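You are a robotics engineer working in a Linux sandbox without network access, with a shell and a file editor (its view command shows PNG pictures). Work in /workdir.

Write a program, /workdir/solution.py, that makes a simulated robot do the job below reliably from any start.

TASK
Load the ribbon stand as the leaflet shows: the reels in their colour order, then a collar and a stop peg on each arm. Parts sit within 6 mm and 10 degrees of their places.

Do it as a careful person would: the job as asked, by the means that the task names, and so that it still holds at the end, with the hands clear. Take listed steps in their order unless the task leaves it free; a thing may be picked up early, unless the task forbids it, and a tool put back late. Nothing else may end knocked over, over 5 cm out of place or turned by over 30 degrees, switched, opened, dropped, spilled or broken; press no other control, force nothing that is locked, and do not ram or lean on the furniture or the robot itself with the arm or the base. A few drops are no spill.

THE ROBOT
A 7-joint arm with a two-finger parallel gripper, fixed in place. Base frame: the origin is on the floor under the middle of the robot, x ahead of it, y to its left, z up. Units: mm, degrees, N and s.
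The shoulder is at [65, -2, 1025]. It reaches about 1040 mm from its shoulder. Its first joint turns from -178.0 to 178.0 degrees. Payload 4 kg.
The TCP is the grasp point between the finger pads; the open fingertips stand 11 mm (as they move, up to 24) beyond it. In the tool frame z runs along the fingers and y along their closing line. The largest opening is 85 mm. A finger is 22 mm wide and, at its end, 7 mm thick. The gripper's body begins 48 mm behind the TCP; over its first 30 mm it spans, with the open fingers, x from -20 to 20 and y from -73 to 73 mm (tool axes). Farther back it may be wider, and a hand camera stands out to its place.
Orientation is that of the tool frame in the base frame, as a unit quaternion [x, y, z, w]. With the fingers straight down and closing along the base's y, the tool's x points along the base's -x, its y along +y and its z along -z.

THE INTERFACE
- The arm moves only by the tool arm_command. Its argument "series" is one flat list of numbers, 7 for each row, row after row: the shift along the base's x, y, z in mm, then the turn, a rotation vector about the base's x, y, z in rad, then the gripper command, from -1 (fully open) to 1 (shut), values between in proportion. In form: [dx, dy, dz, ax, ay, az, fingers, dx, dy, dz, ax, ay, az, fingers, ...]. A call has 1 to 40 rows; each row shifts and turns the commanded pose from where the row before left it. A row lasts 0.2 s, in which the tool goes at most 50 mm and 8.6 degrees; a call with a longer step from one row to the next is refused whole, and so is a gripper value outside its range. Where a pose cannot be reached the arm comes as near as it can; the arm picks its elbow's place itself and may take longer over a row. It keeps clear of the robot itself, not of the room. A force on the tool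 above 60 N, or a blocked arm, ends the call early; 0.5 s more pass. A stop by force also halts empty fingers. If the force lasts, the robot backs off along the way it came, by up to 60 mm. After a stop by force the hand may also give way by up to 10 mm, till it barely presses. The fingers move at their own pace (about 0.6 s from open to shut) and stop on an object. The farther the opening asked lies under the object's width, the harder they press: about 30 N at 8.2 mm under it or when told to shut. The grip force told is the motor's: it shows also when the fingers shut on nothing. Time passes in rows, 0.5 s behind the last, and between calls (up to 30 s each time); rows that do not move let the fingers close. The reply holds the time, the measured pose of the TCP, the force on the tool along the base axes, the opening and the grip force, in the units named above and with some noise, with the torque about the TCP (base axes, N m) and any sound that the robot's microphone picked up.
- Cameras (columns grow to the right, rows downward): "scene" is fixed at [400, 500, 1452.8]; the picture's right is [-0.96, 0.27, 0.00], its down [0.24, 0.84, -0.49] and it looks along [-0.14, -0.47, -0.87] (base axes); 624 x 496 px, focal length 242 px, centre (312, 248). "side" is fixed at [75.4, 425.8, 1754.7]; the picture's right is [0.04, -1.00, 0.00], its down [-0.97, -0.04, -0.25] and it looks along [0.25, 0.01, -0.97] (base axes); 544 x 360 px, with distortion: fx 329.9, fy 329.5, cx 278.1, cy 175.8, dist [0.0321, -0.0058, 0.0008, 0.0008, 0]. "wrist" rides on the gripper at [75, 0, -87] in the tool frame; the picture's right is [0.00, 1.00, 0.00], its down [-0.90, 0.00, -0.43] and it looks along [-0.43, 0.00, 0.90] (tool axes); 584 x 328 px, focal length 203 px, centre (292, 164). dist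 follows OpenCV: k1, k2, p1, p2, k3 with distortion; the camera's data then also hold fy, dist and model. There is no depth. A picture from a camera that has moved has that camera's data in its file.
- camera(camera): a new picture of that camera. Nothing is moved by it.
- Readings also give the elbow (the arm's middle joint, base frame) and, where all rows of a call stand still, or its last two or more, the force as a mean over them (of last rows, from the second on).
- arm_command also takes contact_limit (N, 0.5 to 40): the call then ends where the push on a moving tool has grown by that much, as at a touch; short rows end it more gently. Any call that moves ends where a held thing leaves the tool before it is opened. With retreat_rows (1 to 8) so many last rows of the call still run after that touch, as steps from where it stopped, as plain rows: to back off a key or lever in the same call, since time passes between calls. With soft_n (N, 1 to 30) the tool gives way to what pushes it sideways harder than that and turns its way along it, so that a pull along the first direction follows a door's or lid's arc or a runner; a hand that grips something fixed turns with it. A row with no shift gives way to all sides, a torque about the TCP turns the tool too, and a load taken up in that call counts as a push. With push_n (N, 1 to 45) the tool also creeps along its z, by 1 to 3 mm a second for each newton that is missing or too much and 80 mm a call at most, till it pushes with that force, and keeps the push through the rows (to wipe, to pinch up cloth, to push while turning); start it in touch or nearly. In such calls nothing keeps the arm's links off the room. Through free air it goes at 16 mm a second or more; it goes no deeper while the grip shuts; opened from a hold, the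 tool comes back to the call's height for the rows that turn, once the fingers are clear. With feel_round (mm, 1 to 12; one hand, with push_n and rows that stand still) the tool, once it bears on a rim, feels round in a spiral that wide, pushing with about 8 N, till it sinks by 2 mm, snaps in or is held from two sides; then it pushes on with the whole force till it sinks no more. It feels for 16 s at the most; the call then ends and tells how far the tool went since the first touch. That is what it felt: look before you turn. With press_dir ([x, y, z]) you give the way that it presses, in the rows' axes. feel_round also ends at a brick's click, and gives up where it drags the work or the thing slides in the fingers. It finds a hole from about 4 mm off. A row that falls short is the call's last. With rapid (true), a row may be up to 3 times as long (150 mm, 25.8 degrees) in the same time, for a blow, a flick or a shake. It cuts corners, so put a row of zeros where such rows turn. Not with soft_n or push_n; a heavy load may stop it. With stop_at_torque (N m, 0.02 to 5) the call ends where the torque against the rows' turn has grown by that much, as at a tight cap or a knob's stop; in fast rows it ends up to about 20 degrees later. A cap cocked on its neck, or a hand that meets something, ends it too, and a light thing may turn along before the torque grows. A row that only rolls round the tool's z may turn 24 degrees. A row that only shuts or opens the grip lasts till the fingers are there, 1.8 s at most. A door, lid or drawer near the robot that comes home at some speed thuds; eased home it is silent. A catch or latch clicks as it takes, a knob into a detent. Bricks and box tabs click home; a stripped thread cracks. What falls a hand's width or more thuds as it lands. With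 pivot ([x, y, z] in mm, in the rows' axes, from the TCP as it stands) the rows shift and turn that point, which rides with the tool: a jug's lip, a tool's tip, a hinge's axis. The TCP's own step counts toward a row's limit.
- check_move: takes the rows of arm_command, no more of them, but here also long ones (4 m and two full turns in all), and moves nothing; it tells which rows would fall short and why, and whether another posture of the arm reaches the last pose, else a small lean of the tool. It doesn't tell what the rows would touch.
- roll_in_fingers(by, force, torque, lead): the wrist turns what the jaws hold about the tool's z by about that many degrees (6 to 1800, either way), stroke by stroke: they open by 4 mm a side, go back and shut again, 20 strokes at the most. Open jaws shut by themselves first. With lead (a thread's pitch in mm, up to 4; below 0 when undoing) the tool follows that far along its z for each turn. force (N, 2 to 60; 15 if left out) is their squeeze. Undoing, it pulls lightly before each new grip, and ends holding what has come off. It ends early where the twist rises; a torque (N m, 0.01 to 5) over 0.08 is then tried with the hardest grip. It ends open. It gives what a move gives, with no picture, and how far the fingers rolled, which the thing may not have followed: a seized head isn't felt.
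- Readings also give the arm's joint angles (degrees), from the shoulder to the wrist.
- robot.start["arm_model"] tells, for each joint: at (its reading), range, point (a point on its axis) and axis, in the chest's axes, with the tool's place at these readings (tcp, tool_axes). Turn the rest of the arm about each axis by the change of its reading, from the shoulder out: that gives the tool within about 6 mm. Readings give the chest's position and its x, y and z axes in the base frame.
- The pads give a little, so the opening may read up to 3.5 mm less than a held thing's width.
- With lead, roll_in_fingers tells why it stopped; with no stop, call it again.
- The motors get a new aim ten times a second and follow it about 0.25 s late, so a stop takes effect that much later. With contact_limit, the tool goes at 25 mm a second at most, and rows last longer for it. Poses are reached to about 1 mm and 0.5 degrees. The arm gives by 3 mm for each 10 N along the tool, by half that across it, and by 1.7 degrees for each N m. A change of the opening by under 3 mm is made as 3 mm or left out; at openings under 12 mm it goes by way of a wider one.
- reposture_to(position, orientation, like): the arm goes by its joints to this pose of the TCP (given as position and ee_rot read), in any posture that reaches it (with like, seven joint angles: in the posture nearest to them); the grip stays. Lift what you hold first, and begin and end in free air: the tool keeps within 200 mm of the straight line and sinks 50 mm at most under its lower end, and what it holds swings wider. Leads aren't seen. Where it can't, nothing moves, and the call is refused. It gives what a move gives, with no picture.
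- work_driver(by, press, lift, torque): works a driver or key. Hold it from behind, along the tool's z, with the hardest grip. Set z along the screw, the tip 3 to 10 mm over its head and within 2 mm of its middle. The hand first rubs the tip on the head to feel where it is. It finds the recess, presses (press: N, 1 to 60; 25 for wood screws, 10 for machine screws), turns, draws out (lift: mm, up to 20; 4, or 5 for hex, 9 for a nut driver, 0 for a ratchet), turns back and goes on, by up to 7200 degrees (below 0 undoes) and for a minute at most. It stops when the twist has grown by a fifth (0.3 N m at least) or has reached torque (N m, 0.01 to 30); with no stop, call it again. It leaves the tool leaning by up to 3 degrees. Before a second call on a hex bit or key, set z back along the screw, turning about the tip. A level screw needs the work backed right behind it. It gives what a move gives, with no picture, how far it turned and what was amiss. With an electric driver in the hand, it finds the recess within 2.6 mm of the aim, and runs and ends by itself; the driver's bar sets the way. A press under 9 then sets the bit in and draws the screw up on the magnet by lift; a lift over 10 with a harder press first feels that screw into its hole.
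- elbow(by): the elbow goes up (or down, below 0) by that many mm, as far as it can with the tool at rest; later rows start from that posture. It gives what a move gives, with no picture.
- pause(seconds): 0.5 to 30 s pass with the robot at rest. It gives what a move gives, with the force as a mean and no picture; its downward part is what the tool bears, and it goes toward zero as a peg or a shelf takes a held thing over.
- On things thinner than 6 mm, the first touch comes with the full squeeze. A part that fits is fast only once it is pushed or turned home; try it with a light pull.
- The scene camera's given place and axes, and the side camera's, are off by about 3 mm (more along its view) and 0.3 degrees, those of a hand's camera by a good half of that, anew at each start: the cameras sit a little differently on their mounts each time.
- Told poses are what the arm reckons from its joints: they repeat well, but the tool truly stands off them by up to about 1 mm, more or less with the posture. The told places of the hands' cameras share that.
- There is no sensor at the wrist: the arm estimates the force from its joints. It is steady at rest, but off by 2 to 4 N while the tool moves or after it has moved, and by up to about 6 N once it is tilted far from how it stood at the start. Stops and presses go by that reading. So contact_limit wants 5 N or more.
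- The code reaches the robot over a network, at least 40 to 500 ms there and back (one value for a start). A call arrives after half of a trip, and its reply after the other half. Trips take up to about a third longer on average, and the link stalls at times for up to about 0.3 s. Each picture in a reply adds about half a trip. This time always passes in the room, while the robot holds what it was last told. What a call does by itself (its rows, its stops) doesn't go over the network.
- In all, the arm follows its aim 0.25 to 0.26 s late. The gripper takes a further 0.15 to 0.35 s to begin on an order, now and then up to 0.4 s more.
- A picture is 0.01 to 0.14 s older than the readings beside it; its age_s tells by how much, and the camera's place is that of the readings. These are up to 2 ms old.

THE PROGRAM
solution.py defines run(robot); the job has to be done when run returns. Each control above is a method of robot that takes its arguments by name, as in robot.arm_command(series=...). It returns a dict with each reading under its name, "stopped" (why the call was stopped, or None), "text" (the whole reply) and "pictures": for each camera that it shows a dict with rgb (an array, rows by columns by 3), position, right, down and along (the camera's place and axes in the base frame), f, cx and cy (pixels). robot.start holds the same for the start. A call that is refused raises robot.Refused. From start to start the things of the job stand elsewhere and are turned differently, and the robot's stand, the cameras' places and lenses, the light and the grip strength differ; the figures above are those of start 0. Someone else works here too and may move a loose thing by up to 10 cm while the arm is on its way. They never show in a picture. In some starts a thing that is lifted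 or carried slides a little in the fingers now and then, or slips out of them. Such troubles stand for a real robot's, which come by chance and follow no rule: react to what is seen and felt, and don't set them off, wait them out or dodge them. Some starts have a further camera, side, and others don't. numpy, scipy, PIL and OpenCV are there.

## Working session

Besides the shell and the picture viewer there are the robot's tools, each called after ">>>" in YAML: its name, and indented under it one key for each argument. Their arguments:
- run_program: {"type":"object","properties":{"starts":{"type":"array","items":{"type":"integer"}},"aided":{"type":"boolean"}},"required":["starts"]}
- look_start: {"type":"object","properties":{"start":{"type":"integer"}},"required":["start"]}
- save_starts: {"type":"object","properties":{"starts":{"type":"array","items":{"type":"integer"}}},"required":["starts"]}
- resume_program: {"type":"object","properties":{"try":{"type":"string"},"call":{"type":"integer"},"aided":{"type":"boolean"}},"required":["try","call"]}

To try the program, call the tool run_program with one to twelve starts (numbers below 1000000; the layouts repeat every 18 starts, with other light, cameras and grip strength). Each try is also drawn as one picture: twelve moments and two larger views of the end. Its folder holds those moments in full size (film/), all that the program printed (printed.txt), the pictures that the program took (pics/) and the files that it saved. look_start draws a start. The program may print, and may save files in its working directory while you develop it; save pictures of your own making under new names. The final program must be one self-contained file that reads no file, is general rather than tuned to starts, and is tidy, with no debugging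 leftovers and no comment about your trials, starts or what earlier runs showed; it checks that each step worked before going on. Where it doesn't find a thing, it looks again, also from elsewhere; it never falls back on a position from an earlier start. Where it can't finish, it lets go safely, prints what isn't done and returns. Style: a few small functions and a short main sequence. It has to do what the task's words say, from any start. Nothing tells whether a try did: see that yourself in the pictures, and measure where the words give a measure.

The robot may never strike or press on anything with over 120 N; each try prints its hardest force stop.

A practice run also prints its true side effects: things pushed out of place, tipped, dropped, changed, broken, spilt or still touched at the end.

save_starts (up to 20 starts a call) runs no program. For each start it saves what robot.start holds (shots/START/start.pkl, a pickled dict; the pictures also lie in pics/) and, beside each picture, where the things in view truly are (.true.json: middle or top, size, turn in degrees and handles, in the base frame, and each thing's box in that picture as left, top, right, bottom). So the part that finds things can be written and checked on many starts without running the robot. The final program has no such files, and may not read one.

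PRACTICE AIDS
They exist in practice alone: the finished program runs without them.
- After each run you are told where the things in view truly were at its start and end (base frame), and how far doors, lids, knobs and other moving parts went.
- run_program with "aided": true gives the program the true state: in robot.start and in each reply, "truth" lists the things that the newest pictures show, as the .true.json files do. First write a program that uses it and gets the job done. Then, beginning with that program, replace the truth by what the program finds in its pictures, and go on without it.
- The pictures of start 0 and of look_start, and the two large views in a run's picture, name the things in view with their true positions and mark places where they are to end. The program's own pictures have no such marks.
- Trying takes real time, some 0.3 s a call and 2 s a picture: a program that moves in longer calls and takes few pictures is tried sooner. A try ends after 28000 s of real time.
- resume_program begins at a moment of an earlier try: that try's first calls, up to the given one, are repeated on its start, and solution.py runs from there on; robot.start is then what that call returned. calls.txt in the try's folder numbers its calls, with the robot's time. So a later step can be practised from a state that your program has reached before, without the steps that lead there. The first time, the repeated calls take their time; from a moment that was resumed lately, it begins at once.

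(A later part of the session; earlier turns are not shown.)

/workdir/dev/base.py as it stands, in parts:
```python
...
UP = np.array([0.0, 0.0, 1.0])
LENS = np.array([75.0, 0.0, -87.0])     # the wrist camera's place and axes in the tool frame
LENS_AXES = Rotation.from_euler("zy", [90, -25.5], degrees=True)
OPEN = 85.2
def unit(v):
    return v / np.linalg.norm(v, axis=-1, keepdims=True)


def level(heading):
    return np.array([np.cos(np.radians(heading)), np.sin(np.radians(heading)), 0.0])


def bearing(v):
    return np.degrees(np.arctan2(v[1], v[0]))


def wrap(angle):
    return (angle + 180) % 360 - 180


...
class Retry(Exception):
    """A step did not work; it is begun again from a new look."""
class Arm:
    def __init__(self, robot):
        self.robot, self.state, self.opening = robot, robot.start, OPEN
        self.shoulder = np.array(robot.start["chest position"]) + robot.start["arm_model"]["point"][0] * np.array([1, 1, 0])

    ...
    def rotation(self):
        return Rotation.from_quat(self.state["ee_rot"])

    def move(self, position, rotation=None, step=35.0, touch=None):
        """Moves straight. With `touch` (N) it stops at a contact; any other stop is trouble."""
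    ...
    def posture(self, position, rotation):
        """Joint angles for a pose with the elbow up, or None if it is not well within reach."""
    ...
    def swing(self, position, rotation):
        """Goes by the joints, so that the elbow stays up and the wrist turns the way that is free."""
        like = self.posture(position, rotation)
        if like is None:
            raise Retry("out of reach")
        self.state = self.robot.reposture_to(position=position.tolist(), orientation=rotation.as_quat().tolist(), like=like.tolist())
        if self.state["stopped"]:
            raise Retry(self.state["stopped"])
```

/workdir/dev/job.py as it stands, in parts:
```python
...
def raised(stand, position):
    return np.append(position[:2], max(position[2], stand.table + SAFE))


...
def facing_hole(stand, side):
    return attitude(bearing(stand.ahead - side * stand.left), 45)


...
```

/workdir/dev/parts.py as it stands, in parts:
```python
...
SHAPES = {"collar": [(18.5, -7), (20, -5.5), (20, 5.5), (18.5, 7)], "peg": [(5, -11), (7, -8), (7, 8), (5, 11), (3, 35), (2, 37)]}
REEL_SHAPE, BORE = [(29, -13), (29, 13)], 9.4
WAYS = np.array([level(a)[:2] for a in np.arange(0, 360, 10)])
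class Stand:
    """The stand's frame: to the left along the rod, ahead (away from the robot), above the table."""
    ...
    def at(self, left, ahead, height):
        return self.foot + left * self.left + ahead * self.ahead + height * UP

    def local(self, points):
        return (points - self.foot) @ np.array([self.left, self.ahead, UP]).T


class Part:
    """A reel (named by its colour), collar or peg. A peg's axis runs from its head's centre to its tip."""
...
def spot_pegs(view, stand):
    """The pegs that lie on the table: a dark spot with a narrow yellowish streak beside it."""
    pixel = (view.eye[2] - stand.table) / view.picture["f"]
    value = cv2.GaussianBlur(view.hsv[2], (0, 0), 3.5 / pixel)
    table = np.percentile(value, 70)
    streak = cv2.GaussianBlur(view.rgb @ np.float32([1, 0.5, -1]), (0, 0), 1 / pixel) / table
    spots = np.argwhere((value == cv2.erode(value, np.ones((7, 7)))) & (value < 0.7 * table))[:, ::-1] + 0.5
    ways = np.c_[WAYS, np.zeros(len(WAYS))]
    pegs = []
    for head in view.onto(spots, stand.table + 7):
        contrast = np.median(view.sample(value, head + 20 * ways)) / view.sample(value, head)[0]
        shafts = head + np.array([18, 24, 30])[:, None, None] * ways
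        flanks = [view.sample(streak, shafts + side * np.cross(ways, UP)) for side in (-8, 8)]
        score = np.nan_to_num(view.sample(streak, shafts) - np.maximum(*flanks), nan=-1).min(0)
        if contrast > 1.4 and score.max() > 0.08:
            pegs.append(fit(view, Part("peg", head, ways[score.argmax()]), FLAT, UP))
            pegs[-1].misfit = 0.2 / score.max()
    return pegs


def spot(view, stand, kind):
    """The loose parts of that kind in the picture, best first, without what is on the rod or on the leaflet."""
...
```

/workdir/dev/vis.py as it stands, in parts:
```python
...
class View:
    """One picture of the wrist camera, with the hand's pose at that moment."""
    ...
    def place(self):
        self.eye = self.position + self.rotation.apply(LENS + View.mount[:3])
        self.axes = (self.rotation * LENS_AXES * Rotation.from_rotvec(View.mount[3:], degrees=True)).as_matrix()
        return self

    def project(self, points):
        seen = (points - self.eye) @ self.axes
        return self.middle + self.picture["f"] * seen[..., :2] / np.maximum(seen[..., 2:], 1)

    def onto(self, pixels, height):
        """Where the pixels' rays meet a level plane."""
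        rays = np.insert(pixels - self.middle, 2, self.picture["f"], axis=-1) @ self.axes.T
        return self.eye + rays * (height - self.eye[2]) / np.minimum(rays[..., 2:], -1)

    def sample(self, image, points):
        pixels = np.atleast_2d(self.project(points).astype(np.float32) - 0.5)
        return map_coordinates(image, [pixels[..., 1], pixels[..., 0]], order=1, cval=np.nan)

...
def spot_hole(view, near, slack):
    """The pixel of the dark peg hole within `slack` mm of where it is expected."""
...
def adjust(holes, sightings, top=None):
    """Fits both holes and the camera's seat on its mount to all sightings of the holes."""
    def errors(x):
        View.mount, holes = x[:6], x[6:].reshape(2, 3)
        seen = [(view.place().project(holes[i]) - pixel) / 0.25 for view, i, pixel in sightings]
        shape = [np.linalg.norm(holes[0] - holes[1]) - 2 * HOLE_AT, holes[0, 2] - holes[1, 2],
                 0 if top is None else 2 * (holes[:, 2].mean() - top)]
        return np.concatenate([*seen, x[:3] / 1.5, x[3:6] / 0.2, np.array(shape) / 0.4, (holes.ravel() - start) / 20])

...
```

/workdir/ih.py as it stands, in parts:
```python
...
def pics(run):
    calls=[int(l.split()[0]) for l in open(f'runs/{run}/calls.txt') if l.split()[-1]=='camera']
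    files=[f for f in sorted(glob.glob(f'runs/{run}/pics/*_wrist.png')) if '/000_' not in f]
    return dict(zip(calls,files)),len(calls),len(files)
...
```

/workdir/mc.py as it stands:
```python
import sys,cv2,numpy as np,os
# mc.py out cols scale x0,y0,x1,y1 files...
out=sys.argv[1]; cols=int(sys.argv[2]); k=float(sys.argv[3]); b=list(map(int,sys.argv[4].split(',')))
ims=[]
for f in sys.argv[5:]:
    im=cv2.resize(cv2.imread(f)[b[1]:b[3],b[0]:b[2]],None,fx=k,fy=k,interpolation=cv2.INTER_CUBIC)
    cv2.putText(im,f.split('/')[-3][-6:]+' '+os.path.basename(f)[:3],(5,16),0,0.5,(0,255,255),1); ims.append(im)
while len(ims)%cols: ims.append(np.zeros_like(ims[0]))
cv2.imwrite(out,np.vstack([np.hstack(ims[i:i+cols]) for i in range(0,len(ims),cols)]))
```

```bash
cd /workdir && grep -v "picture\|spot \|close_in\|on_rod\|OVERLOOK" runs/012_start1/log.txt | sed 's/The program.*//' | cut -c1-330 | sed -n '12,200p' | awk 'length>0' | head -75
```

```text
[34 53s]   adjust 13 [[508.7, 519.86, 847.14], [675.13, 352.46, 846.97]] rms 0.23
[37 55s]   adjust 14 [[508.35, 519.49, 847.81], [675.0, 352.62, 847.77]] rms 0.22
[40 58s]   adjust 15 [[508.38, 519.49, 847.83], [674.96, 352.61, 847.79]] rms 0.22
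[40 58s] stand [508.38, 519.49, 847.83] [674.96, 352.61, 847.79] table 731.01 mount [1.47, -0.82, -4.8, 0.24, 0.07, -0.2]
[52 80s]     guarded: short by [ 0.5 -0.5 -0.8]
[55 85s]   picked blue [ 0.7 -0.   6.6] [-1.  0. -0.] w 57.7
[58 88s]   in hand blue [-0.8  0.1  6.7] pitch 1.2 m0.47 was [ 0.7 -0.   6.6] true (array([ 1. , -0.5,  5.7]), 90) w 57.7
[60 89s]     arm_command STOP stopped in row 5: the force on the tool changed by as much as was asked; the commanded pose now lies  [1.9, -1.2, 1.0] w 57.7
[60 91s]     guarded: short by [-121.6   -0.5   -0.2]
[61 91s]     FEEL None [] [80.5  2.5 -4.4] [0.6, 1.0, 0.4]
[62 105s]     guarded: short by [-2.4  0.2  0.1]
[62 105s]   release at [-28.4  -0.2 114.4] [2.2, -2.9, 0.3]
[77 128s]     guarded: short by [-0.6 -0.3  1. ]
[80 133s]   picked red [ 0.4 -0.   8. ] [1. 0. 0.] w 57.7
[83 136s]   in hand red [-0.7  0.3  8.2] pitch 1.1 m0.50 was [ 0.4 -0.   8. ] true (array([0.8, 0.4, 7.1]), 90) w 57.7
[86 144s]     guarded: short by [ 2.1 -0.1 -0.9]
[86 144s]   release at [ 27.9  -1.6 114.6] [-1.2, 2.4, 1.9]
[101 170s]     guarded: short by [-0.1 -0.1 -0.5]
[104 174s]   picked pink [0.1 0.  6.6] [-1. -0. -0.] w 57.7
[107 180s]   in hand pink [-1.1  0.3  6.6] pitch -0.7 m0.45 was [0.1 0.  6.6] true (array([ 0.4, -0.9,  5.7]), 90) w 57.7
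[113 186s]     arm_command STOP stopped in row 6: the force on the tool changed by as much as was asked; the commanded pose now lies  [2.6, 1.1, -1.4] w 57.7
[113 187s]     guarded: short by [-92.1  -0.1  -2.6]
[114 187s]     FEEL None [] [79.7  1.4 -0.4] [0.6, -0.2, 1.5]
[115 197s]     guarded: short by [-2.6 -0.4 -0.2]
[115 197s]   release at [-54.6  -1.4 115.6] [2.1, -2.6, 0.8]
[130 222s]     guarded: short by [ 0.  -0.3 -0.5]
[133 227s]   picked yellow [-0.   0.   6.7] [ 1. -0.  0.] w 57.7
[136 233s]   in hand yellow [-1.6  0.1  6.5] pitch 0.9 m0.47 was [-0.   0.   6.7] true (array([-0.3,  0.7,  5.8]), 90) w 57.7
[138 234s]     arm_command STOP stopped in row 5: the force on the tool changed by as much as was asked; the commanded pose now lies  [-0.5, 2.4, 0.5] w 57.7
[138 236s]     guarded: short by [95.4 -0.  -0.4]
[139 236s]     FEEL None [] [-81.    0.6  -2.7] [0.8, 1.3, 1.1]
[140 247s]     guarded: short by [ 1.6  0.3 -0.1]
[140 247s]   release at [ 54.4  -1.5 115.5] [-0.6, 2.5, 1.9]
[155 270s]     guarded: short by [-0.   0.1 -0.7]
[158 275s]   picked purple [ 0.  -0.   6.2] [-1.  0.  0.] w 57.7
[161 278s]   in hand purple [-0.1  0.3  6.6] pitch 1.5 m0.45 was [ 0.  -0.   6.2] true (array([ 0.6, -0.9,  5.4]), 90) w 57.7
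[165 285s]     guarded: short by [-2.3  0.7  0.3]
[165 285s]   release at [-79.5  -0.4 114.3] [2.3, -1.1, 0.9]
[180 308s]     guarded: short by [-0.4  0.5 -0.2]
[183 313s]   picked green [ 0.3 -0.   6.6] [ 1. -0.  0.] w 57.7
[186 318s]   in hand green [-1.6  0.3  6.8] pitch 1.4 m0.47 was [ 0.3 -0.   6.6] true (array([-0.2,  0.6,  4.8]), 90) w 57.7
[188 319s]     arm_command STOP stopped in row 6: the force on the tool changed by as much as was asked; the commanded pose now lies  [2.9, 0.2, -3.1] w 57.7
[188 321s]     guarded: short by [65.1 -0.  -4.1]
[190 322s]   in hand green [-1.6  0.1  6.9] pitch 1.4 m0.49 was [-1.6  0.   9.3] true (array([1.1, 0.6, 5.2]), 88) w 57.7
[193 324s]     arm_command STOP stopped in row 6: the force on the tool changed by as much as was asked; the commanded pose now lies  [0.3, 1.2, 1.3] w 57.7
[193 326s]     guarded: short by [69.3 -0.3  0.2]
[194 326s]     FEEL stopped in row 1: it sank and bears again, or is held from two sides; the commanded pose is now the measured one [] [-20.6   2.3  -3.8] [-2.0, 1.1, 1.9]
[195 334s]     guarded: short by [ 1.5 -0.5  0.1]
[195 334s]   release at [ 80.3  -0.9 115.6] [0.5, 0.7, 0.5]
[214 375s]     guarded: short by [-0.1  0.3 -0.4]
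[217 379s]   picked collar [-6.1  0.   7. ] [-1.  0.  0.] w 39.2
[220 382s]   in hand collar [-5.9  0.1  5.9] pitch -1.2 m0.55 was [-6.1  0.   7. ] true (array([-5.4, -0.9,  5.5]), 90) w 39.2
[223 387s]     guarded: short by [-3.2 -0.5  0.1]
[223 387s]   release at [-106.1   -1.4  113.5] [3.6, -2.0, 0.5]
[238 412s]     guarded: short by [-0.9  0.3 -0.8]
[241 416s]   picked collar [-5.  -0.   6.1] [ 1. -0. -0.] w 39.6
[244 419s]   in hand collar [-4.5  0.1  4.4] pitch -0.3 m0.59 was [-5.  -0.   6.1] true (array([-4.7,  1. ,  4.4]), 90) w 39.6
[246 423s]     guarded: short by [ 3.4  0.6 -1.3]
[246 423s]   release at [104.8  -1.2 115.4] [-3.2, 4.6, -3.7]
[256 445s]     guarded: short by [-6.1 -0.2 -0.7]
[257 446s]     MOVE SHORT [-4.1  3.7 -0.6] [27.7, 53.6, 0.7, 59.4, -6.5, 52.7, -69.0]
[266 465s]     guarded: short by [ 5.7 -0.5 -0.1]
[267 466s]     MOVE SHORT [ 4.2 -4.4 -0.1] [48.8, 50.0, -2.3, 66.9, 4.1, 48.3, 82.2]
[272 474s]   pegged (-1,) False
[281 487s]     guarded: short by [-0.7 -0.1  1.3]
[285 492s]   picked peg [-0.1 -0.  17.3] [-1.  0. -0.] w 14.1
[285 492s]   SET DOWN
[286 492s]     peg in hand (array([-20.1,  -0.2,  17.5]), 89) tcp [ -85.7 -110.4  117.5]
[290 504s]     arm_command STOP stopped in row 12: the force on the tool changed by as much as was asked; the commanded pose now lie  [0.1, -0.7, 1.5] w 14.1
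[290 507s]     guarded: short by [-0.3  1.3  4.6]
[290 507s]   release at [-220.4  -88.7   22.9] [0.1, -0.7, 1.5]
[292 510s] RETRY the peg was laid down for another grasp at [-220.5  -89.    82.6] w 28.5
[298 524s]    NEW PLACE stop peg [-204.   -74.6    6. ] 1.0 90
[298 524s]   pegged (-1,) False
[307 538s]     guarded: short by [-0.4  1.1  0.1]
```

```bash
cd /workdir && grep -v "picture\|on_rod" runs/012_start1/log.txt | sed 's/The program.*//' | cut -c1-260 | awk -F'[][ ]' '$2>=272' | head -90
```

```text
[272 474s]   pegged (-1,) False
[273 476s]   spot peg eye 475 [ -87.7 -244.2    7. ] ax -103/0 m0.41 err [ 0.5 -0.8  1. ] | [ 98.9 -72.4   7. ] ax 104/0 m0.47 err [-1.  -0.9  1. ]
[276 479s]   spot peg eye 267 [ -85.6 -241.1    7. ] ax -102/0 m0.44 err [2.5 2.3 1. ]
[278 481s]   spot peg eye 187 [ -84.9 -237.1    7. ] ax -104/0 m1.92 err [3.3 6.3 1. ]
[279 482s]   close_in (array([ -84.9, -237.1,   25. ]), array([-104.2,    0. ,  180. ]))
[281 487s]     guarded: short by [-0.7 -0.1  1.3]
[285 492s]   picked peg [-0.1 -0.  17.3] [-1.  0. -0.] w 14.1
[285 492s]   SET DOWN
[286 492s]     peg in hand (array([-20.1,  -0.2,  17.5]), 89) tcp [ -85.7 -110.4  117.5]
[290 504s]     arm_command STOP stopped in row 12: the force on the tool changed by as much as was asked; the commanded pose now lie  [0.1, -0.7, 1.5] w 14.1
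[290 507s]     guarded: short by [-0.3  1.3  4.6]
[290 507s]   release at [-220.4  -88.7   22.9] [0.1, -0.7, 1.5]
[292 510s] RETRY the peg was laid down for another grasp at [-220.5  -89.    82.6] w 28.5
[295 514s] OVERLOOK 1
[298 524s]    NEW PLACE stop peg [-204.   -74.6    6. ] 1.0 90
[298 524s]   pegged (-1,) False
[299 525s]   spot peg eye 475 [-212.6  -85.1    7. ] ax 92/0 m0.35 err [ 0.7 -1.5  1. ] | [ 99.7 -72.7   7. ] ax 103/0 m0.58 err [-0.2 -1.2  1. ]
[302 531s]   spot peg eye 251 [-213.6  -83.9    7. ] ax 92/0 m0.41 err [-0.3 -0.3  1. ]
[304 533s]   spot peg eye 194 [-214.3  -84.5    7. ] ax 91/0 m0.46 err [-1.  -0.9  1. ]
[305 534s]   close_in (array([-220.9,  -90.9,   26.2]), array([ -89.,    0., -135.]))
[307 538s]     guarded: short by [-0.4  1.1  0.1]
[311 544s]   picked peg [-8.3 -0.  16.6] [ 0.7 -0.   0.7] w 14.1
[311 544s]   insert [-8.3 -0.  16.6] [ 0.7 -0.   0.7]
[313 545s] REFUSED reposture_to it found no way there; nothing moved
[313 545s] RETRY it found no way there; nothing moved at [-189.2 -110.1  214.8] w 14.1
[315 548s] OVERLOOK 2
[317 555s]    NEW PLACE stop peg [-192.7 -114.2    6. ] 2.0 90
[317 555s]   pegged (-1,) False
[318 556s]   spot peg eye 475 [ 97.2 -73.8   7. ] ax 104/0 m0.40 err [-2.7 -2.3  1. ] | [-183.7 -106.6    7. ] ax -87/0 m0.82 err [18.6 16.4  1. ]
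[321 563s]   spot peg eye 268 [-182.8 -106.3    7. ] ax -88/0 m0.33 err [19.4 16.7  1. ]
[323 564s]   spot peg eye 186 [-182.8 -106.1    7. ] ax -88/0 m0.29 err [19.4 16.9  1. ]
[324 565s]   close_in (array([-182.8, -106.1,   25. ]), array([ 92.,   0., 180.]))
[326 570s]     guarded: short by [-0.3 -0.2  1.2]
[330 575s]   picked peg [-0.2  0.  17.1] [ 1.  0. -0.] w 13.7
[330 575s]   SET DOWN
[331 575s]     peg in hand (array([12.6, -0.7, 16.3]), 90) tcp [-183.1 -110.4  118.3]
[335 588s]     arm_command STOP stopped in row 12: the force on the tool changed by as much as was asked; the commanded pose now lie  [0.7, 0.7, 0.8] w 13.7
[335 591s]     guarded: short by [-0.7  0.4  4.7]
[335 591s]   release at [-220.5  -89.5   22.8] [0.7, 0.7, 0.8]
[337 594s] RETRY the peg was laid down for another grasp at [-220.3  -89.7   83.2] w 27.4
[340 597s] OVERLOOK 3
[343 602s]    NEW PLACE stop peg [-211.8  -79.5    6. ] -178.0 90
[343 602s]   pegged (-1,) False
[344 604s]   spot peg eye 475 [-221.3  -90.7    7. ] ax 94/0 m0.55 err [-19.  -20.1   1. ] | [ 98.3 -73.2   7. ] ax 103/0 m0.55 err [-1.6 -1.7  1. ]
[347 611s]   spot peg eye 251 [-220.9  -89.5    7. ] ax 92/0 m0.50 err [-18.7 -18.8   1. ]
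[349 613s]   spot peg eye 195 [-223.9  -87.1    7. ] ax 98/0 m0.49 err [-21.6 -16.4   1. ] | [-240.4 -167.4    7. ] ax 107/0 m1.51 err [-38.1 -96.7   1. ]
[350 614s]   close_in (array([-231.2,  -92.6,   26.2]), array([ -82.4,    0. , -135. ]))
[352 620s]     guarded: short by [-0.7 -0.4 -0.1]
[356 624s]   picked peg [-7.9 -0.  18.2] [ 0.7 -0.   0.7] w 14.1
[356 624s]   insert [-7.9 -0.  18.2] [ 0.7 -0.   0.7]
[358 626s] REFUSED reposture_to it found no way there; nothing moved
[358 626s] RETRY it found no way there; nothing moved at [-189.5 -109.7  215.2] w 14.1
[360 629s] OVERLOOK 4
[362 633s]    NEW PLACE stop peg [-172.2 -157.3   10. ] -46.0 90
[362 633s]   pegged (-1,) False
[363 634s]   spot peg eye 475 [ 97.9 -72.5   7. ] ax 102/0 m0.52 err [-2. -1.  1.] | [-171.1 -170.8    7. ] ax 45/0 m1.42 err [ 0.9 -0.5 -3. ] | [-65.2  -4.5   7. ] ax 103/0 m1.68 err [-165.1   67.     1. ]
[366 641s]   spot peg eye 251 [ 99.  -72.1   7. ] ax 101/0 m0.43 err [-0.9 -0.6  1. ] | [-159.4   66.6    7. ] ax -4/0 m1.64 err [ 12.6 236.9  -3. ]
[368 642s]   spot peg eye 194 [ 95.1 -70.3   7. ] ax 107/0 m0.54 err [-4.8  1.2  1. ] | [-22.4 -35.6   7. ] ax 128/0 m1.40 err [-122.3   35.9    1. ]
[369 643s]   close_in (array([ 86.9, -74.6,  26.2]), array([ -72.8,    0. , -135. ]))
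[371 648s]     guarded: short by [0.9 0.5 0.7]
[375 653s]   picked peg [-8.4 -0.  16.8] [0.7 0.  0.7] w 14.1
[375 653s]   insert [-8.4 -0.  16.8] [0.7 0.  0.7]
[377 654s] REFUSED reposture_to it found no way there; nothing moved
[377 654s] RETRY it found no way there; nothing moved at [  40.6 -109.7  215.9] w 14.1
[379 657s] OVERLOOK 5
[381 666s]    NEW PLACE stop peg [ -31.5 -156.8    6. ] 11.0 90
[381 666s]   pegged (-1,) False
[382 667s]   spot peg eye 475 [ -20.7 -152.2    7. ] ax -84/0 m2.14 err [21.6 11.8  1. ]
[385 674s]   spot peg eye 267 [ -20.8 -150.3    7. ] ax -79/0 m0.41 err [21.5 13.7  1. ]
[387 675s]   spot peg eye 187 [ -20.4 -150.1    7. ] ax -79/0 m0.65 err [21.9 13.9  1. ]
[388 676s]   close_in (array([ -20.4, -150.1,   25. ]), array([-78.6,   0. , 180. ]))
[390 677s]     arm_command STOP stopped in row 13: the force on the tool changed by as much as was asked; the commanded pose now lie  [0.0, 1.1, 0.6] w 25.9
[390 680s]     guarded: short by [ 0.2  1.3 23.4]
[390 680s] RETRY the fingers met something at [ -20.1 -148.8   44.5] w 25.9
[393 684s] OVERLOOK 6
[396 689s]   pegged (-1,) False
[397 691s]   spot peg eye 475 [-173.  -171.1    7. ] ax 45/0 m2.07 err [-0.9 -0.8 -3. ]
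[400 702s]   spot peg eye 267 [ -20.1 -149.9    7. ] ax -80/0 m0.34 err [22.2 14.1  1. ]
[400 702s]   close_in None
[400 702s] RETRY no peg in sight at [-172.3 -171.   175.9] w 50.3
[403 705s] OVERLOOK 7
[405 716s]   pegged (-1,) False
[406 718s]   spot peg eye 475 [ -19.8 -150.2    7. ] ax -80/0 m0.61 err [22.5 13.8  1. ]
[409 721s]   spot peg eye 268 [ -20.5 -150.2    7. ] ax -79/0 m0.34 err [21.9 13.8  1. ]
[411 722s]   spot peg eye 186 [ -17.2 -147.6    7. ] ax -79/0 m1.00 err [25.1 16.4  1. ]
[412 723s]   close_in (array([ -17.2, -147.6,   25. ]), array([ -79.2,    0. , -180. ]))
[414 728s]     guarded: short by [ 1.1 -0.6  1.2]
[418 733s]   picked peg [-0.5  0.  17. ] [-1. -0.  0.] w 13.7
[418 733s]   SET DOWN
[419 733s]     peg in hand (array([-19. ,   0.9,  16.6]), 89) tcp [ -16.6 -110.2  117.6]
```

```bash
cd /workdir && cat > tl.py <<'EOF'
import geo,glob,json,time,pickle,ih,sys
exec(open('dev/base.py').read()+open('dev/vis.py').read()+open('dev/parts.py').read())
np.set_printoptions(precision=2,suppress=True,linewidth=170)
def load(run):
    S=pickle.load(open(f'runs/{run}/stand.pkl','rb')); View.white=S['white']; View.mount=S['mount']
    P,_,_=ih.pics(run); L={l[0]:l for l in pickle.load(open(f'runs/{run}/looks.pkl','rb'))}
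    def view(n):
        v=View(geo.load(P[n]),L[n][1],Rotation.from_quat(L[n][2])); v.file=P[n]; v.width=L[n][3]; v.truth=L[n][4]; return v
    return Stand(np.array([S['holes'][1],S['holes'][-1]])),sorted(L),view
def told(v):
    R=Rotation.from_matrix(np.transpose([v.picture[k] for k in ('right','down','along')]))*LENS_AXES.inv()
    return v.picture['position']-R.apply(LENS),R
EOF
cat > t13.py <<'EOF'
from tl import *
st,N,view=load(sys.argv[1])
for n in N[:22]+N[40:70:3]:
    v=view(n); p,R=told(v)
    print(n,st.local(v.position).round(0),v.rotation.as_euler('ZXY',degrees=True).round(0),'dp',st.local(p)-st.local(v.position),'dr',np.degrees((R*v.rotation.inv()).as_rotvec()))
EOF
python3 t13.py 012_start1
```

```text
2 [ 246. -300.  384.] [-110.   -0. -142.] dp [ 0.14  0.67 -0.73] dr [-0.01  0.11 -0.11]
4 [  11. -101.  325.] [-140.   -0. -142.] dp [ 0.35  0.89 -0.53] dr [-0.02  0.15 -0.1 ]
7 [123. -37. 269.] [ -46.   15. -180.] dp [ 0.08  0.34 -0.62] dr [ 0.12  0.14 -0.04]
10 [111.  24. 220.] [-45.  15. 180.] dp [ 0.08  0.78 -0.69] dr [ 0.05  0.11 -0.09]
13 [130. -95. 207.] [ -46.   15. -180.] dp [-0.13  0.84 -0.45] dr [0.02 0.01 0.01]
16 [127.  -9. 303.] [ -0.   0. 135.] dp [ 0.02  0.5  -0.81] dr [ 0.01  0.09 -0.06]
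19 [163.  42. 254.] [ -0.  -0. 135.] dp [-0.16  0.58 -0.85] dr [ 0.09  0.1  -0.06]
22 [ 94. -55. 244.] [ -0.   0. 135.] dp [-0.34  0.56 -0.76] dr [-0.01  0.06 -0.11]
25 [-123.  -35.  270.] [ 135.  -15. -180.] dp [-0.07  0.81 -0.3 ] dr [-0.02  0.13 -0.02]
28 [-113.  -97.  222.] [ 135.  -15. -180.] dp [-0.72  0.9  -0.8 ] dr [-0.02  0.13 -0.03]
31 [-134.   22.  211.] [135. -15. 180.] dp [ 0.03  0.85 -0.44] dr [ 0.04 -0.01 -0.15]
34 [-129.  -11.  307.] [ 90.   0. 135.] dp [-0.23  0.67 -0.66] dr [-0.06  0.04 -0.12]
37 [-79. -46. 257.] [ 90.  -0. 135.] dp [-0.38  0.66 -0.63] dr [ 0.07  0.07 -0.08]
40 [-178.   25.  248.] [ 90.   0. 135.] dp [-0.54  1.05 -0.29] dr [ 0.08  0.07 -0.03]
43 [   1. -250.  360.] [-135.   -0. -155.] dp [-0.09  0.63 -0.39] dr [ 0.    0.01 -0.08]
47 [-211. -165.  189.] [ 136.   -0. -180.] dp [-0.1   1.15 -0.75] dr [ 0.02  0.07 -0.07]
49 [-211. -164.  108.] [ 135.    0. -180.] dp [ 0.09  0.88 -0.42] dr [ 0.05  0.13 -0.12]
58 [-193.   -2.  116.] [135. -15. 180.] dp [-0.44  0.76 -0.37] dr [ 0.05  0.05 -0.07]
68 [  -0. -251.  359.] [-135.   -0. -155.] dp [ 0.01  0.91 -0.25] dr [-0.01  0.11 -0.1 ]
72 [ 153. -165.  189.] [ -45.   -0. -180.] dp [ 0.53  0.94 -0.97] dr [ 0.02 -0.    0.07]
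74 [ 153. -164.  108.] [-45.  -0. 180.] dp [-0.01  0.88 -0.93] dr [-0.01  0.08 -0.09]
83 [193.  -2. 118.] [ -45.   15. -180.] dp [ 0.25  0.31 -0.68] dr [0.05 0.09 0.03]
205 [-404.  -95.  151.] [-20.  15. 150.] dp [ 0.31  0.54 -1.03] dr [-0.06  0.12 -0.06]
220 [-194.   -2.  116.] [135. -15. 180.] dp [-1.    0.61 -0.3 ] dr [ 0.16  0.14 -0.15]
235 [ 275. -165.   99.] [ -45.   -0. -180.] dp [-0.18  1.   -0.99] dr [-0.05  0.04 -0.1 ]
262 [   1. -251.  360.] [-135.   -0. -155.] dp [-0.13  0.81 -0.5 ] dr [-0.08  0.13 -0.14]
278 [ -85. -241.   95.] [-102.   -0.  180.] dp [ 0.12  0.44 -0.54] dr [-0.02  0.06 -0.01]
302 [-296. -165.  132.] [ -88.   -0. -135.] dp [-0.4   0.51 -0.84] dr [ 0.04  0.15 -0.07]Traceback (most recent call last):
  File "/workdir/t13.py", line 4, in <module>
    v=view(n); p,R=told(v)
  File "/workdir/tl.py", line 8, in view
    v=View(geo.load(P[n]),L[n][1],Rotation.from_quat(L[n][2])); v.file=P[n]; v.width=L[n][3]; v.truth=L[n][4]; return v
                    ~^^^
KeyError: 321
```

```bash
cd /workdir && cat > ih.py <<'EOF'
import re,glob,pickle,numpy as np
def pics(run):
    calls=[l[0] for l in pickle.load(open(f'runs/{run}/looks.pkl','rb'))]
    files=[f for f in glob.glob(f'runs/{run}/pics/*_wrist.png') if '/000_' not in f]
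    files.sort(key=lambda f:int(f.split('/')[-1].split('_')[0]))
    return dict(zip(calls,files)),len(calls),len(files)
EOF
cat > t14.py <<'EOF'
from tl import *
st,N,view=load(sys.argv[1]); holes=np.array([st.holes[1],st.holes[-1]])
V=[view(n) for n in N[2:14]]
S=[(v,i,spot_hole(v,holes[i],5)) for v in V for i in (0,1)]; S=[s for s in S if s[2] is not None]
T=[told(v) for v in V]; O=[(v.position,v.rotation) for v in V]
dp=np.mean([t[0]-o[0] for t,o in zip(T,O)],0); dr=Rotation.from_rotvec(np.mean([(t[1]*o[1].inv()).as_rotvec() for t,o in zip(T,O)],0))
for name,P in (('tcp',O),('told',T),('told-mean',[(p-dp,dr.inv()*R) for p,R in T]),('told-dp',[(p-dp,R) for p,R in T])):
    for v,(p,R) in zip(V,P): v.position,v.rotation=p,R
    View.mount=np.zeros(6); h=adjust(holes,S); r=np.array([v.place().project(h[i])-p for v,i,p in S])
    print(name,len(S),'rms %.2f'%np.sqrt((r**2).mean()),View.mount,st.local(h).ravel()+[0,0,st.table-846.8]*2)
    if name=='told-mean': print(r.T)
EOF
python3 t14.py 012_start1; tail -10 runs/012_start1/log.txt | cut -c1-80
```

```text
tcp 14 rms 0.20 [ 1.32 -0.5  -4.89  0.28 -0.01 -0.25] [ 117.87   -0.02    1.02 -117.9     0.08    0.99]
told 14 rms 0.24 [ 1.39 -0.32 -4.97  0.27 -0.01 -0.36] [ 117.99    0.52    0.26 -117.94    0.93    0.14]
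told-mean 14 rms 0.20 [ 1.47 -0.29 -4.95  0.25 -0.04 -0.3 ] [ 118.02   -0.09    0.83 -117.88    0.31    0.77]
[[-0.03  0.24 -0.71 -0.15  0.05  0.5   0.   -0.14  0.02 -0.13  0.01 -0.07  0.05  0.11]
 [ 0.18  0.17 -0.1  -0.04  0.15  0.07 -0.16 -0.08 -0.07  0.13 -0.01 -0.04 -0.01 -0.22]]
told-dp 14 rms 0.24 [ 1.39 -0.32 -4.97  0.27 -0.01 -0.36] [ 118.19   -0.19    0.87 -117.74    0.22    0.75]
[427 754s]     narrow ribbon reel [ 54.2   0.9 107. ] 90
[427 754s]     narrow ribbon reel [ 80.3   1.5 107. ] 90
[427 754s]     narrow ribbon reel [-27.8   0.9 107. ] 90
[427 754s]     narrow ribbon reel [-54.    1.7 107. ] 90
[427 754s]     narrow ribbon reel [-80.2   1.  107. ] 90
[427 754s]     wooden collar [100.1   1.5 107. ] 90
[427 754s]     stop peg [-172.2 -157.3   10. ] 90
[427 754s]     wooden collar [-100.    1.  107.] 90
[427 754s]     stop peg [ -32.9 -120.   101. ] 89
[427 754s]     leaflet [ 80.6 271.7 132. ] 0
```

```bash
cd /workdir && cat dev/base.py dev/vis.py dev/parts.py dev/job.py > solution.py && python3 - <<'EOF' >> solution.py
import pickle
S=pickle.load(open('/workdir/runs/012_start1/stand.pkl','rb'))
print(f'''
def run(robot):
    np.set_printoptions(precision=1,suppress=True)
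    arm=Arm(robot); arm.opening=0; stand=Stand(np.array({[S['holes'][1].tolist(),S['holes'][-1].tolist()]}))
    R=facing_hole(stand,-1); p=raised(stand,stand.at(-130,-12,0))
    print(arm.state['joint angles'],arm.posture(p,R),arm.posture(arm.position,arm.rotation))
    def tr(name,p,R,like=True):
        try:
            if like: arm.swing(p,R)
            else: arm.state=robot.reposture_to(position=p.tolist(),orientation=R.as_quat().tolist())
            print(name,'ok',arm.state['t'],arm.state['joint angles']); return True
        except Exception as e: print(name,e)
    if tr('direct',p,R): return
    if tr('higher',p+UP*60,R): return
    tr('roll in place 90',arm.position,arm.rotation*Rotation.from_euler('z',90,degrees=True))
    tr('direct',p,R)
''')
EOF
```

```text
(no output)
```

>>> resume_program:
  try: "012_start1"
  call: 312

```text
start 1: the program ran to its end; ended at 556 s after 4 calls; force stops 0; side effects: ribbon peg l is still touched; picture: runs/013_start1/film.png
truly, at the start (base frame, mm): narrow ribbon reel middle [368.0, 429.0, 763.0], turned 130.0 degrees; narrow ribbon reel middle [584.0, 212.0, 763.0], turned 130.0 degrees; narrow ribbon reel middle [409.0, 387.0, 763.0], turned 130.0 degrees; narrow ribbon reel middle [625.0, 171.0, 763.0], turned 130.0 degrees; narrow ribbon reel middle [327.0, 470.0, 763.0], turned 130.0 degrees; narrow ribbon reel middle [543.0, 253.0, 763.0], turned 130.0 degrees; wooden collar middle [286.0, 511.0, 754.0], turned -49.0 degrees; stop peg middle [479.0, 189.0, 737.0], turned 168.0 degrees; wooden collar middle [666.0, 130.0, 754.0], turned -49.0 degrees; stop peg middle [468.0, 469.0, 737.0], turned 11.0 degrees
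truly, at the end (base frame, mm): narrow ribbon reel middle [573.0, 457.0, 838.0], turned 45.0 degrees; narrow ribbon reel middle [554.0, 475.0, 838.0], turned 45.0 degrees; narrow ribbon reel middle [536.0, 494.0, 838.0], turned -135.0 degrees; narrow ribbon reel middle [612.0, 417.0, 838.0], turned 45.0 degrees; narrow ribbon reel middle [631.0, 399.0, 838.0], turned 45.0 degrees; narrow ribbon reel middle [649.0, 380.0, 838.0], turned 45.0 degrees; wooden collar middle [522.0, 508.0, 838.0], turned 45.0 degrees; stop peg middle [675.0, 354.0, 927.0], turned -173.0 degrees; wooden collar middle [663.0, 366.0, 838.0], turned 45.0 degrees; stop peg middle [468.0, 469.0, 737.0], turned 11.0 degrees; leaflet middle [727.0, 685.0, 863.0], turned -41.0 degrees; stick-on rosette middle [921.0, 80.0, 740.0], turned -45.0 degrees; waxed holder block middle [794.0, -12.0, 746.0], turned 43.0 degrees
[-1.7, 47.9, -4.3, 69.2, -45.0, 70.1, 108.7] [ 10.7  52.5   0.   59.2 -48.8  67.5 -81.3] [  0.5  47.8   0.   69.2 -48.1  71.6 110.3]
direct it found no way there; nothing moved
higher it found no way there; nothing moved
roll in place 90 ok 550.3 [-0.1, 47.8, -1.1, 69.2, -47.4, 71.3, 19.9]
direct ok 556.3 [10.4, 52.6, -0.5, 59.0, -48.3, 67.5, -81.4]
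```

```bash
cd /workdir && python3 - <<'EOF'
import glob,subprocess
calls=[int(l.split()[0]) for l in open('runs/010_start0/calls.txt') if l.split()[-1]=='camera']
F=sorted([f for f in glob.glob('runs/010_start0/pics/*_wrist.png') if '/000_' not in f]); P=dict(zip(calls,F))
import ih; Q=ih.pics('012_start1')[0]
subprocess.run(['python3','mc.py','v/a.png','3','3.5','212,130,372,280']+[P[k] for k in (764,773,775,847,856)]+[Q[286]])
EOF
```

```text
(no output)
```

View /workdir/v/a.png

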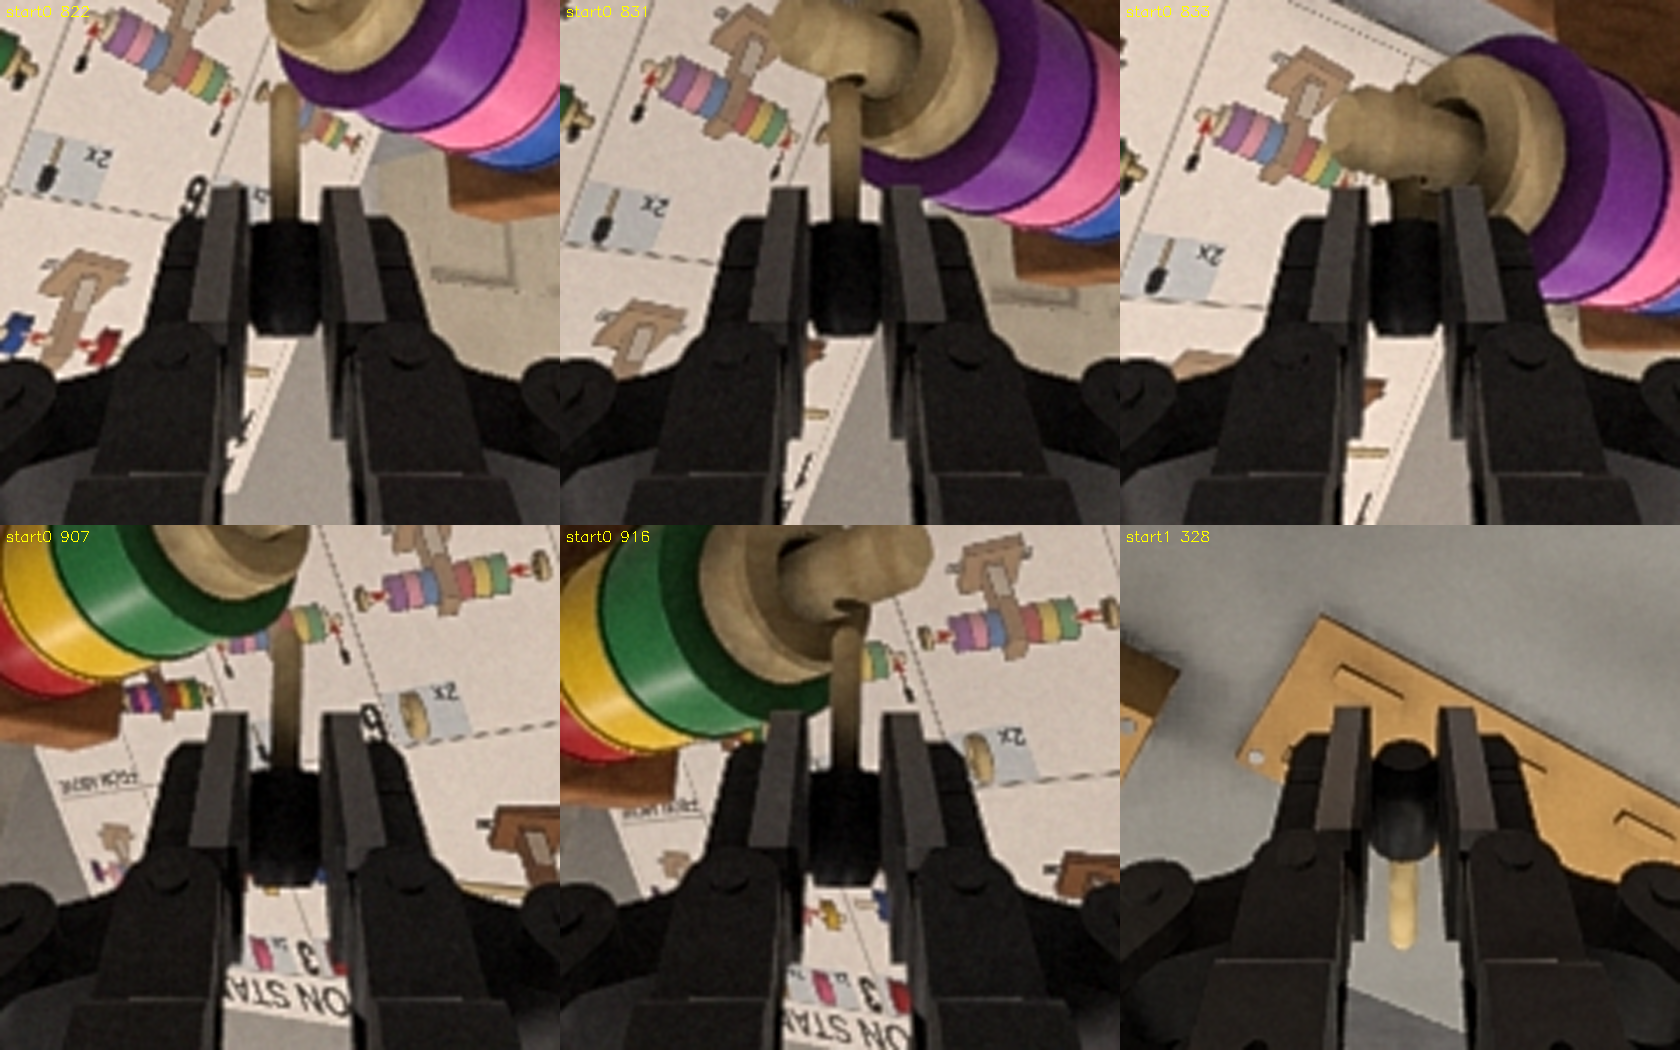

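```bash
cd /workdir && cat > ed.py <<'EOF'
def sub(f,a,b,n=1):
    s=open(f).read(); assert a in s,(f,a); open(f,'w').write(s.replace(a,b) if n==0 else s.replace(a,b,n))
def between(f,a,b,new):
    s=open(f).read(); i=s.index(a); j=s.index(b,i) if b else len(s); open(f,'w').write(s[:i]+new+s[j:])
EOF
python3 - <<'EOF'
from ed import *
sub('dev/base.py','''            raise Retry("out of reach")
        self.state = self.robot.reposture_to(''','''            raise Retry("out of reach")
        roll = like[6] - self.state["joint angles"][6]
        if abs(roll) > 160:
            self.move(self.position, self.rotation * Rotation.from_euler("z", -roll / 2, degrees=True))
        self.state = self.robot.reposture_to(''')
sub('dev/base.py','self.robot, self.state, self.opening = robot, robot.start, OPEN','self.robot, self.state, self.opening, self.held = robot, robot.start, OPEN, None')
sub('dev/parts.py','[(29, -13), (29, 13)]','[(28.6, -13), (29, -12.6), (29, 12.6), (28.6, 13)]')
sub('dev/vis.py','x[:3] / 1.5,','x[:3] / [1.5, 1.2, 2.5],')
between('dev/parts.py','        if contrast > 1.4','    return pegs','''        if contrast > 1.4 and score.max() > 0.08:
            pegs.append(Part("peg", head, unit(np.maximum(score / score.max() - 0.5, 0) * (ways @ ways[score.argmax()] > 0.9) @ ways)))
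            pegs[-1].misfit = 0.2 / score.max()
''')
EOF
cat > t15.py <<'EOF'
from tl import *
for run in sys.argv[1:]:
  st,N,view=load(run)
  for n in N[14:]:
    v=view(n); h=st.local(v.eye)[2]
    if v.width<45 or v.width>55: continue
    o=[]
    for p in spot(v,st,'peg'):
        T=[(np.array(t['centre'])-13*d,d) for t in v.truth if t['name']=='stop peg' for d in (level(t['yaw']+90),level(t['yaw']-90))]
        c,d=min(T,key=lambda t:np.linalg.norm(t[0]-p.centre)); e=p.centre-c
        o.append(f'm{p.misfit:.2f} '+(f'along {e@d:.1f} across {np.cross(d,e)[2]:.1f} yaw {wrap(bearing(p.axis)-bearing(d)):.0f}' if np.linalg.norm(e)<12 else 'FALSE'))
    print(n,int(h),' | '.join(o))
EOF
python3 t15.py 012_start1
```

```text
276 267 m0.44 along -5.1 across 0.2 yaw 1
278 186 m1.92 along -6.5 across 0.5 yaw 2
302 251 m0.41 along 0.2 across -1.4 yaw -1
304 194 m0.46 along -0.2 across -1.9 yaw 2
321 267 m0.33 along -3.0 across 0.7 yaw -2
323 186 m0.29 along -2.7 across 0.5 yaw -2
347 251 m0.50 along 0.5 across -0.8 yaw 6
349 194 m0.49 along -2.5 across -1.3 yaw 6 | m1.51 FALSE
366 250 m0.43 along -4.7 across -1.0 yaw -1 | m1.64 FALSE
368 194 m0.54 along -5.2 across -1.6 yaw 3 | m1.40 FALSE
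385 266 m0.41 along 1.1 across -4.0 yaw 9
387 187 m0.65 along -2.0 across -2.4 yaw 3
400 267 m0.34 along -1.7 across -1.0 yaw -1
409 267 m0.34 along -3.7 across 0.1 yaw -1
411 186 m1.00 along -4.8 across -1.7 yaw 2
```

```bash
cd /workdir && cat > t16.py <<'EOF'
from tl import *
st,N,view=load('012_start1'); ims=[]
for n in (276,278,302,304,321,323,347,349,366,368,385,411):
    v=view(n); p=spot(v,st,'peg')[0]; q=v.project(p.centre+13*p.axis); x0,y0=int(q[0])-35,int(q[1])-35
    im=cv2.resize(cv2.imread(v.file)[y0:y0+70,x0:x0+70],None,fx=4,fy=4,interpolation=cv2.INTER_CUBIC)
    for a in (0,37): cv2.circle(im,tuple(np.int32((v.project(p.centre+a*p.axis)-[x0,y0])*4)),2,(0,255,0),-1)
    ims.append(im)
cv2.imwrite('v/a.png',np.vstack([np.hstack(ims[:6]),np.hstack(ims[6:])]))
EOF
python3 t16.py
```

```text
(no output)
```

View /workdir/v/a.png

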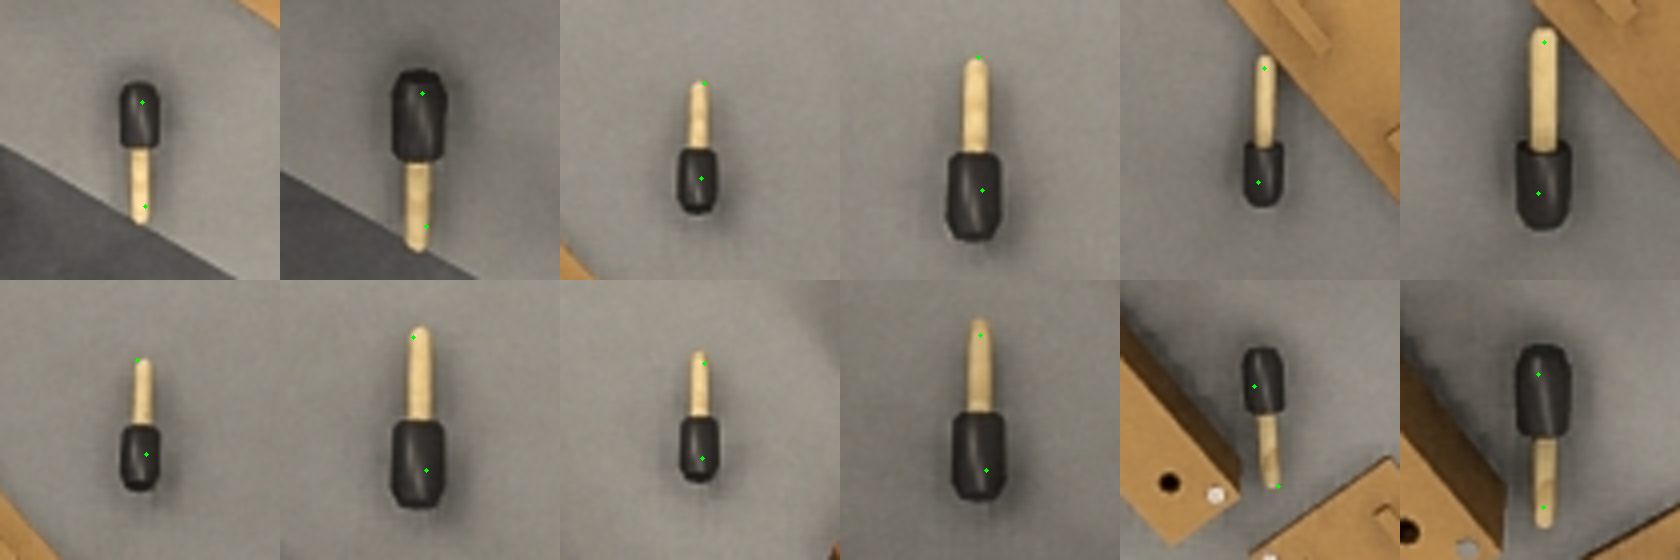

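```bash
cd /workdir && python3 - <<'EOF'
from ed import *
between('dev/parts.py','    pegs = []\n','    return pegs','''    disc = np.array([(x, y, 0) for x, y in product(range(-15, 16), repeat=2) if np.hypot(x, y) < 15.5])
    pegs = []
    for head in view.onto(spots, stand.table + 7):
        dark, around = view.sample(value, head)[0], np.median(view.sample(value, head + 20 * ways))
        if not around > 1.4 * dark:
            continue
        for _ in range(3):
            head = head + np.average(disc, 0, 1e-6 + (view.sample(view.hsv[2], head + disc) < 0.6 * dark + 0.4 * around))
        shafts = head + np.array([18, 24, 30])[:, None, None] * ways
        flanks = [view.sample(streak, shafts + side * np.cross(ways, UP)) for side in (-8, 8)]
        score = np.nan_to_num(view.sample(streak, shafts) - np.maximum(*flanks), nan=-1).min(0)
        if score.max() > 0.08:
            pegs.append(Part("peg", head, unit(np.maximum(score / score.max() - 0.5, 0) * (ways @ ways[score.argmax()] > 0.9) @ ways)))
            pegs[-1].misfit = 0.2 / score.max()
''')
EOF
python3 t15.py 012_start1; cat t8.py | head -30; ls runs/009_start36/pics
```

```text
276 267 m0.34 along -0.6 across -0.5 yaw 2
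278 186 m0.37 along -0.8 across -0.2 yaw 2
302 251 m0.31 along -1.0 across -0.1 yaw -1
304 194 m0.29 along -2.0 across -0.2 yaw -1 | m1.06 FALSE | m1.38 FALSE
321 267 m0.38 along -0.3 across -0.9 yaw -2
323 186 m0.41 along 0.3 across -1.0 yaw -2 | m1.69 FALSE
347 251 m0.36 along -1.1 across 0.8 yaw -2
349 194 m0.35 along -1.1 across 0.2 yaw -2 | m1.72 FALSE
366 250 m0.35 along -1.4 across -0.3 yaw -1
368 194 m0.34 along -1.9 across -0.2 yaw -1 | m1.42 FALSE
385 266 m0.62 along 1.4 across -2.8 yaw 7
387 187 m0.39 along -0.5 across -1.1 yaw -1 | m1.35 FALSE
400 267 m0.55 along 1.0 across -2.6 yaw 2
409 267 m0.37 along 0.1 across -1.7 yaw -1 | m2.34 FALSE
411 186 m0.42 along 0.5 across -0.9 yaw -1 | m1.36 FALSE | m2.31 FALSE
exec(open('tl.py').read())
for s in range(36,48):
    View.white=None; T,st=truth(s)
    f=sorted(glob.glob(f'runs/009_start{s}/pics/*wrist.png'))[4]
    t0=time.time(); v=View(geo.load(f)); print(s,compare(v,T,st,ORDER+['collar']),round(time.time()-t0,1))
View.white=None; T,st=truth(0); View.mount=np.array([-1.08,-0.49,2.17,-0.05,0.06,0.02])
for n,k in (('000','peg'),('004','blue'),('025','red'),('046','pink'),('067','yellow'),('087','purple'),('107','green'),('127','collar'),('146','collar'),('127','peg'),('067','peg')):
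    v=View(geo.load(f'runs/005_start0/pics/{n}_wrist.png')); print(n,compare(v,T,st,[k]))
000_scene.json
000_scene.png
000_side.json
000_side.png
000_wrist.json
000_wrist.png
003_wrist.json
003_wrist.png
005_wrist.json
005_wrist.png
008_wrist.json
008_wrist.png
010_wrist.json
010_wrist.png
```

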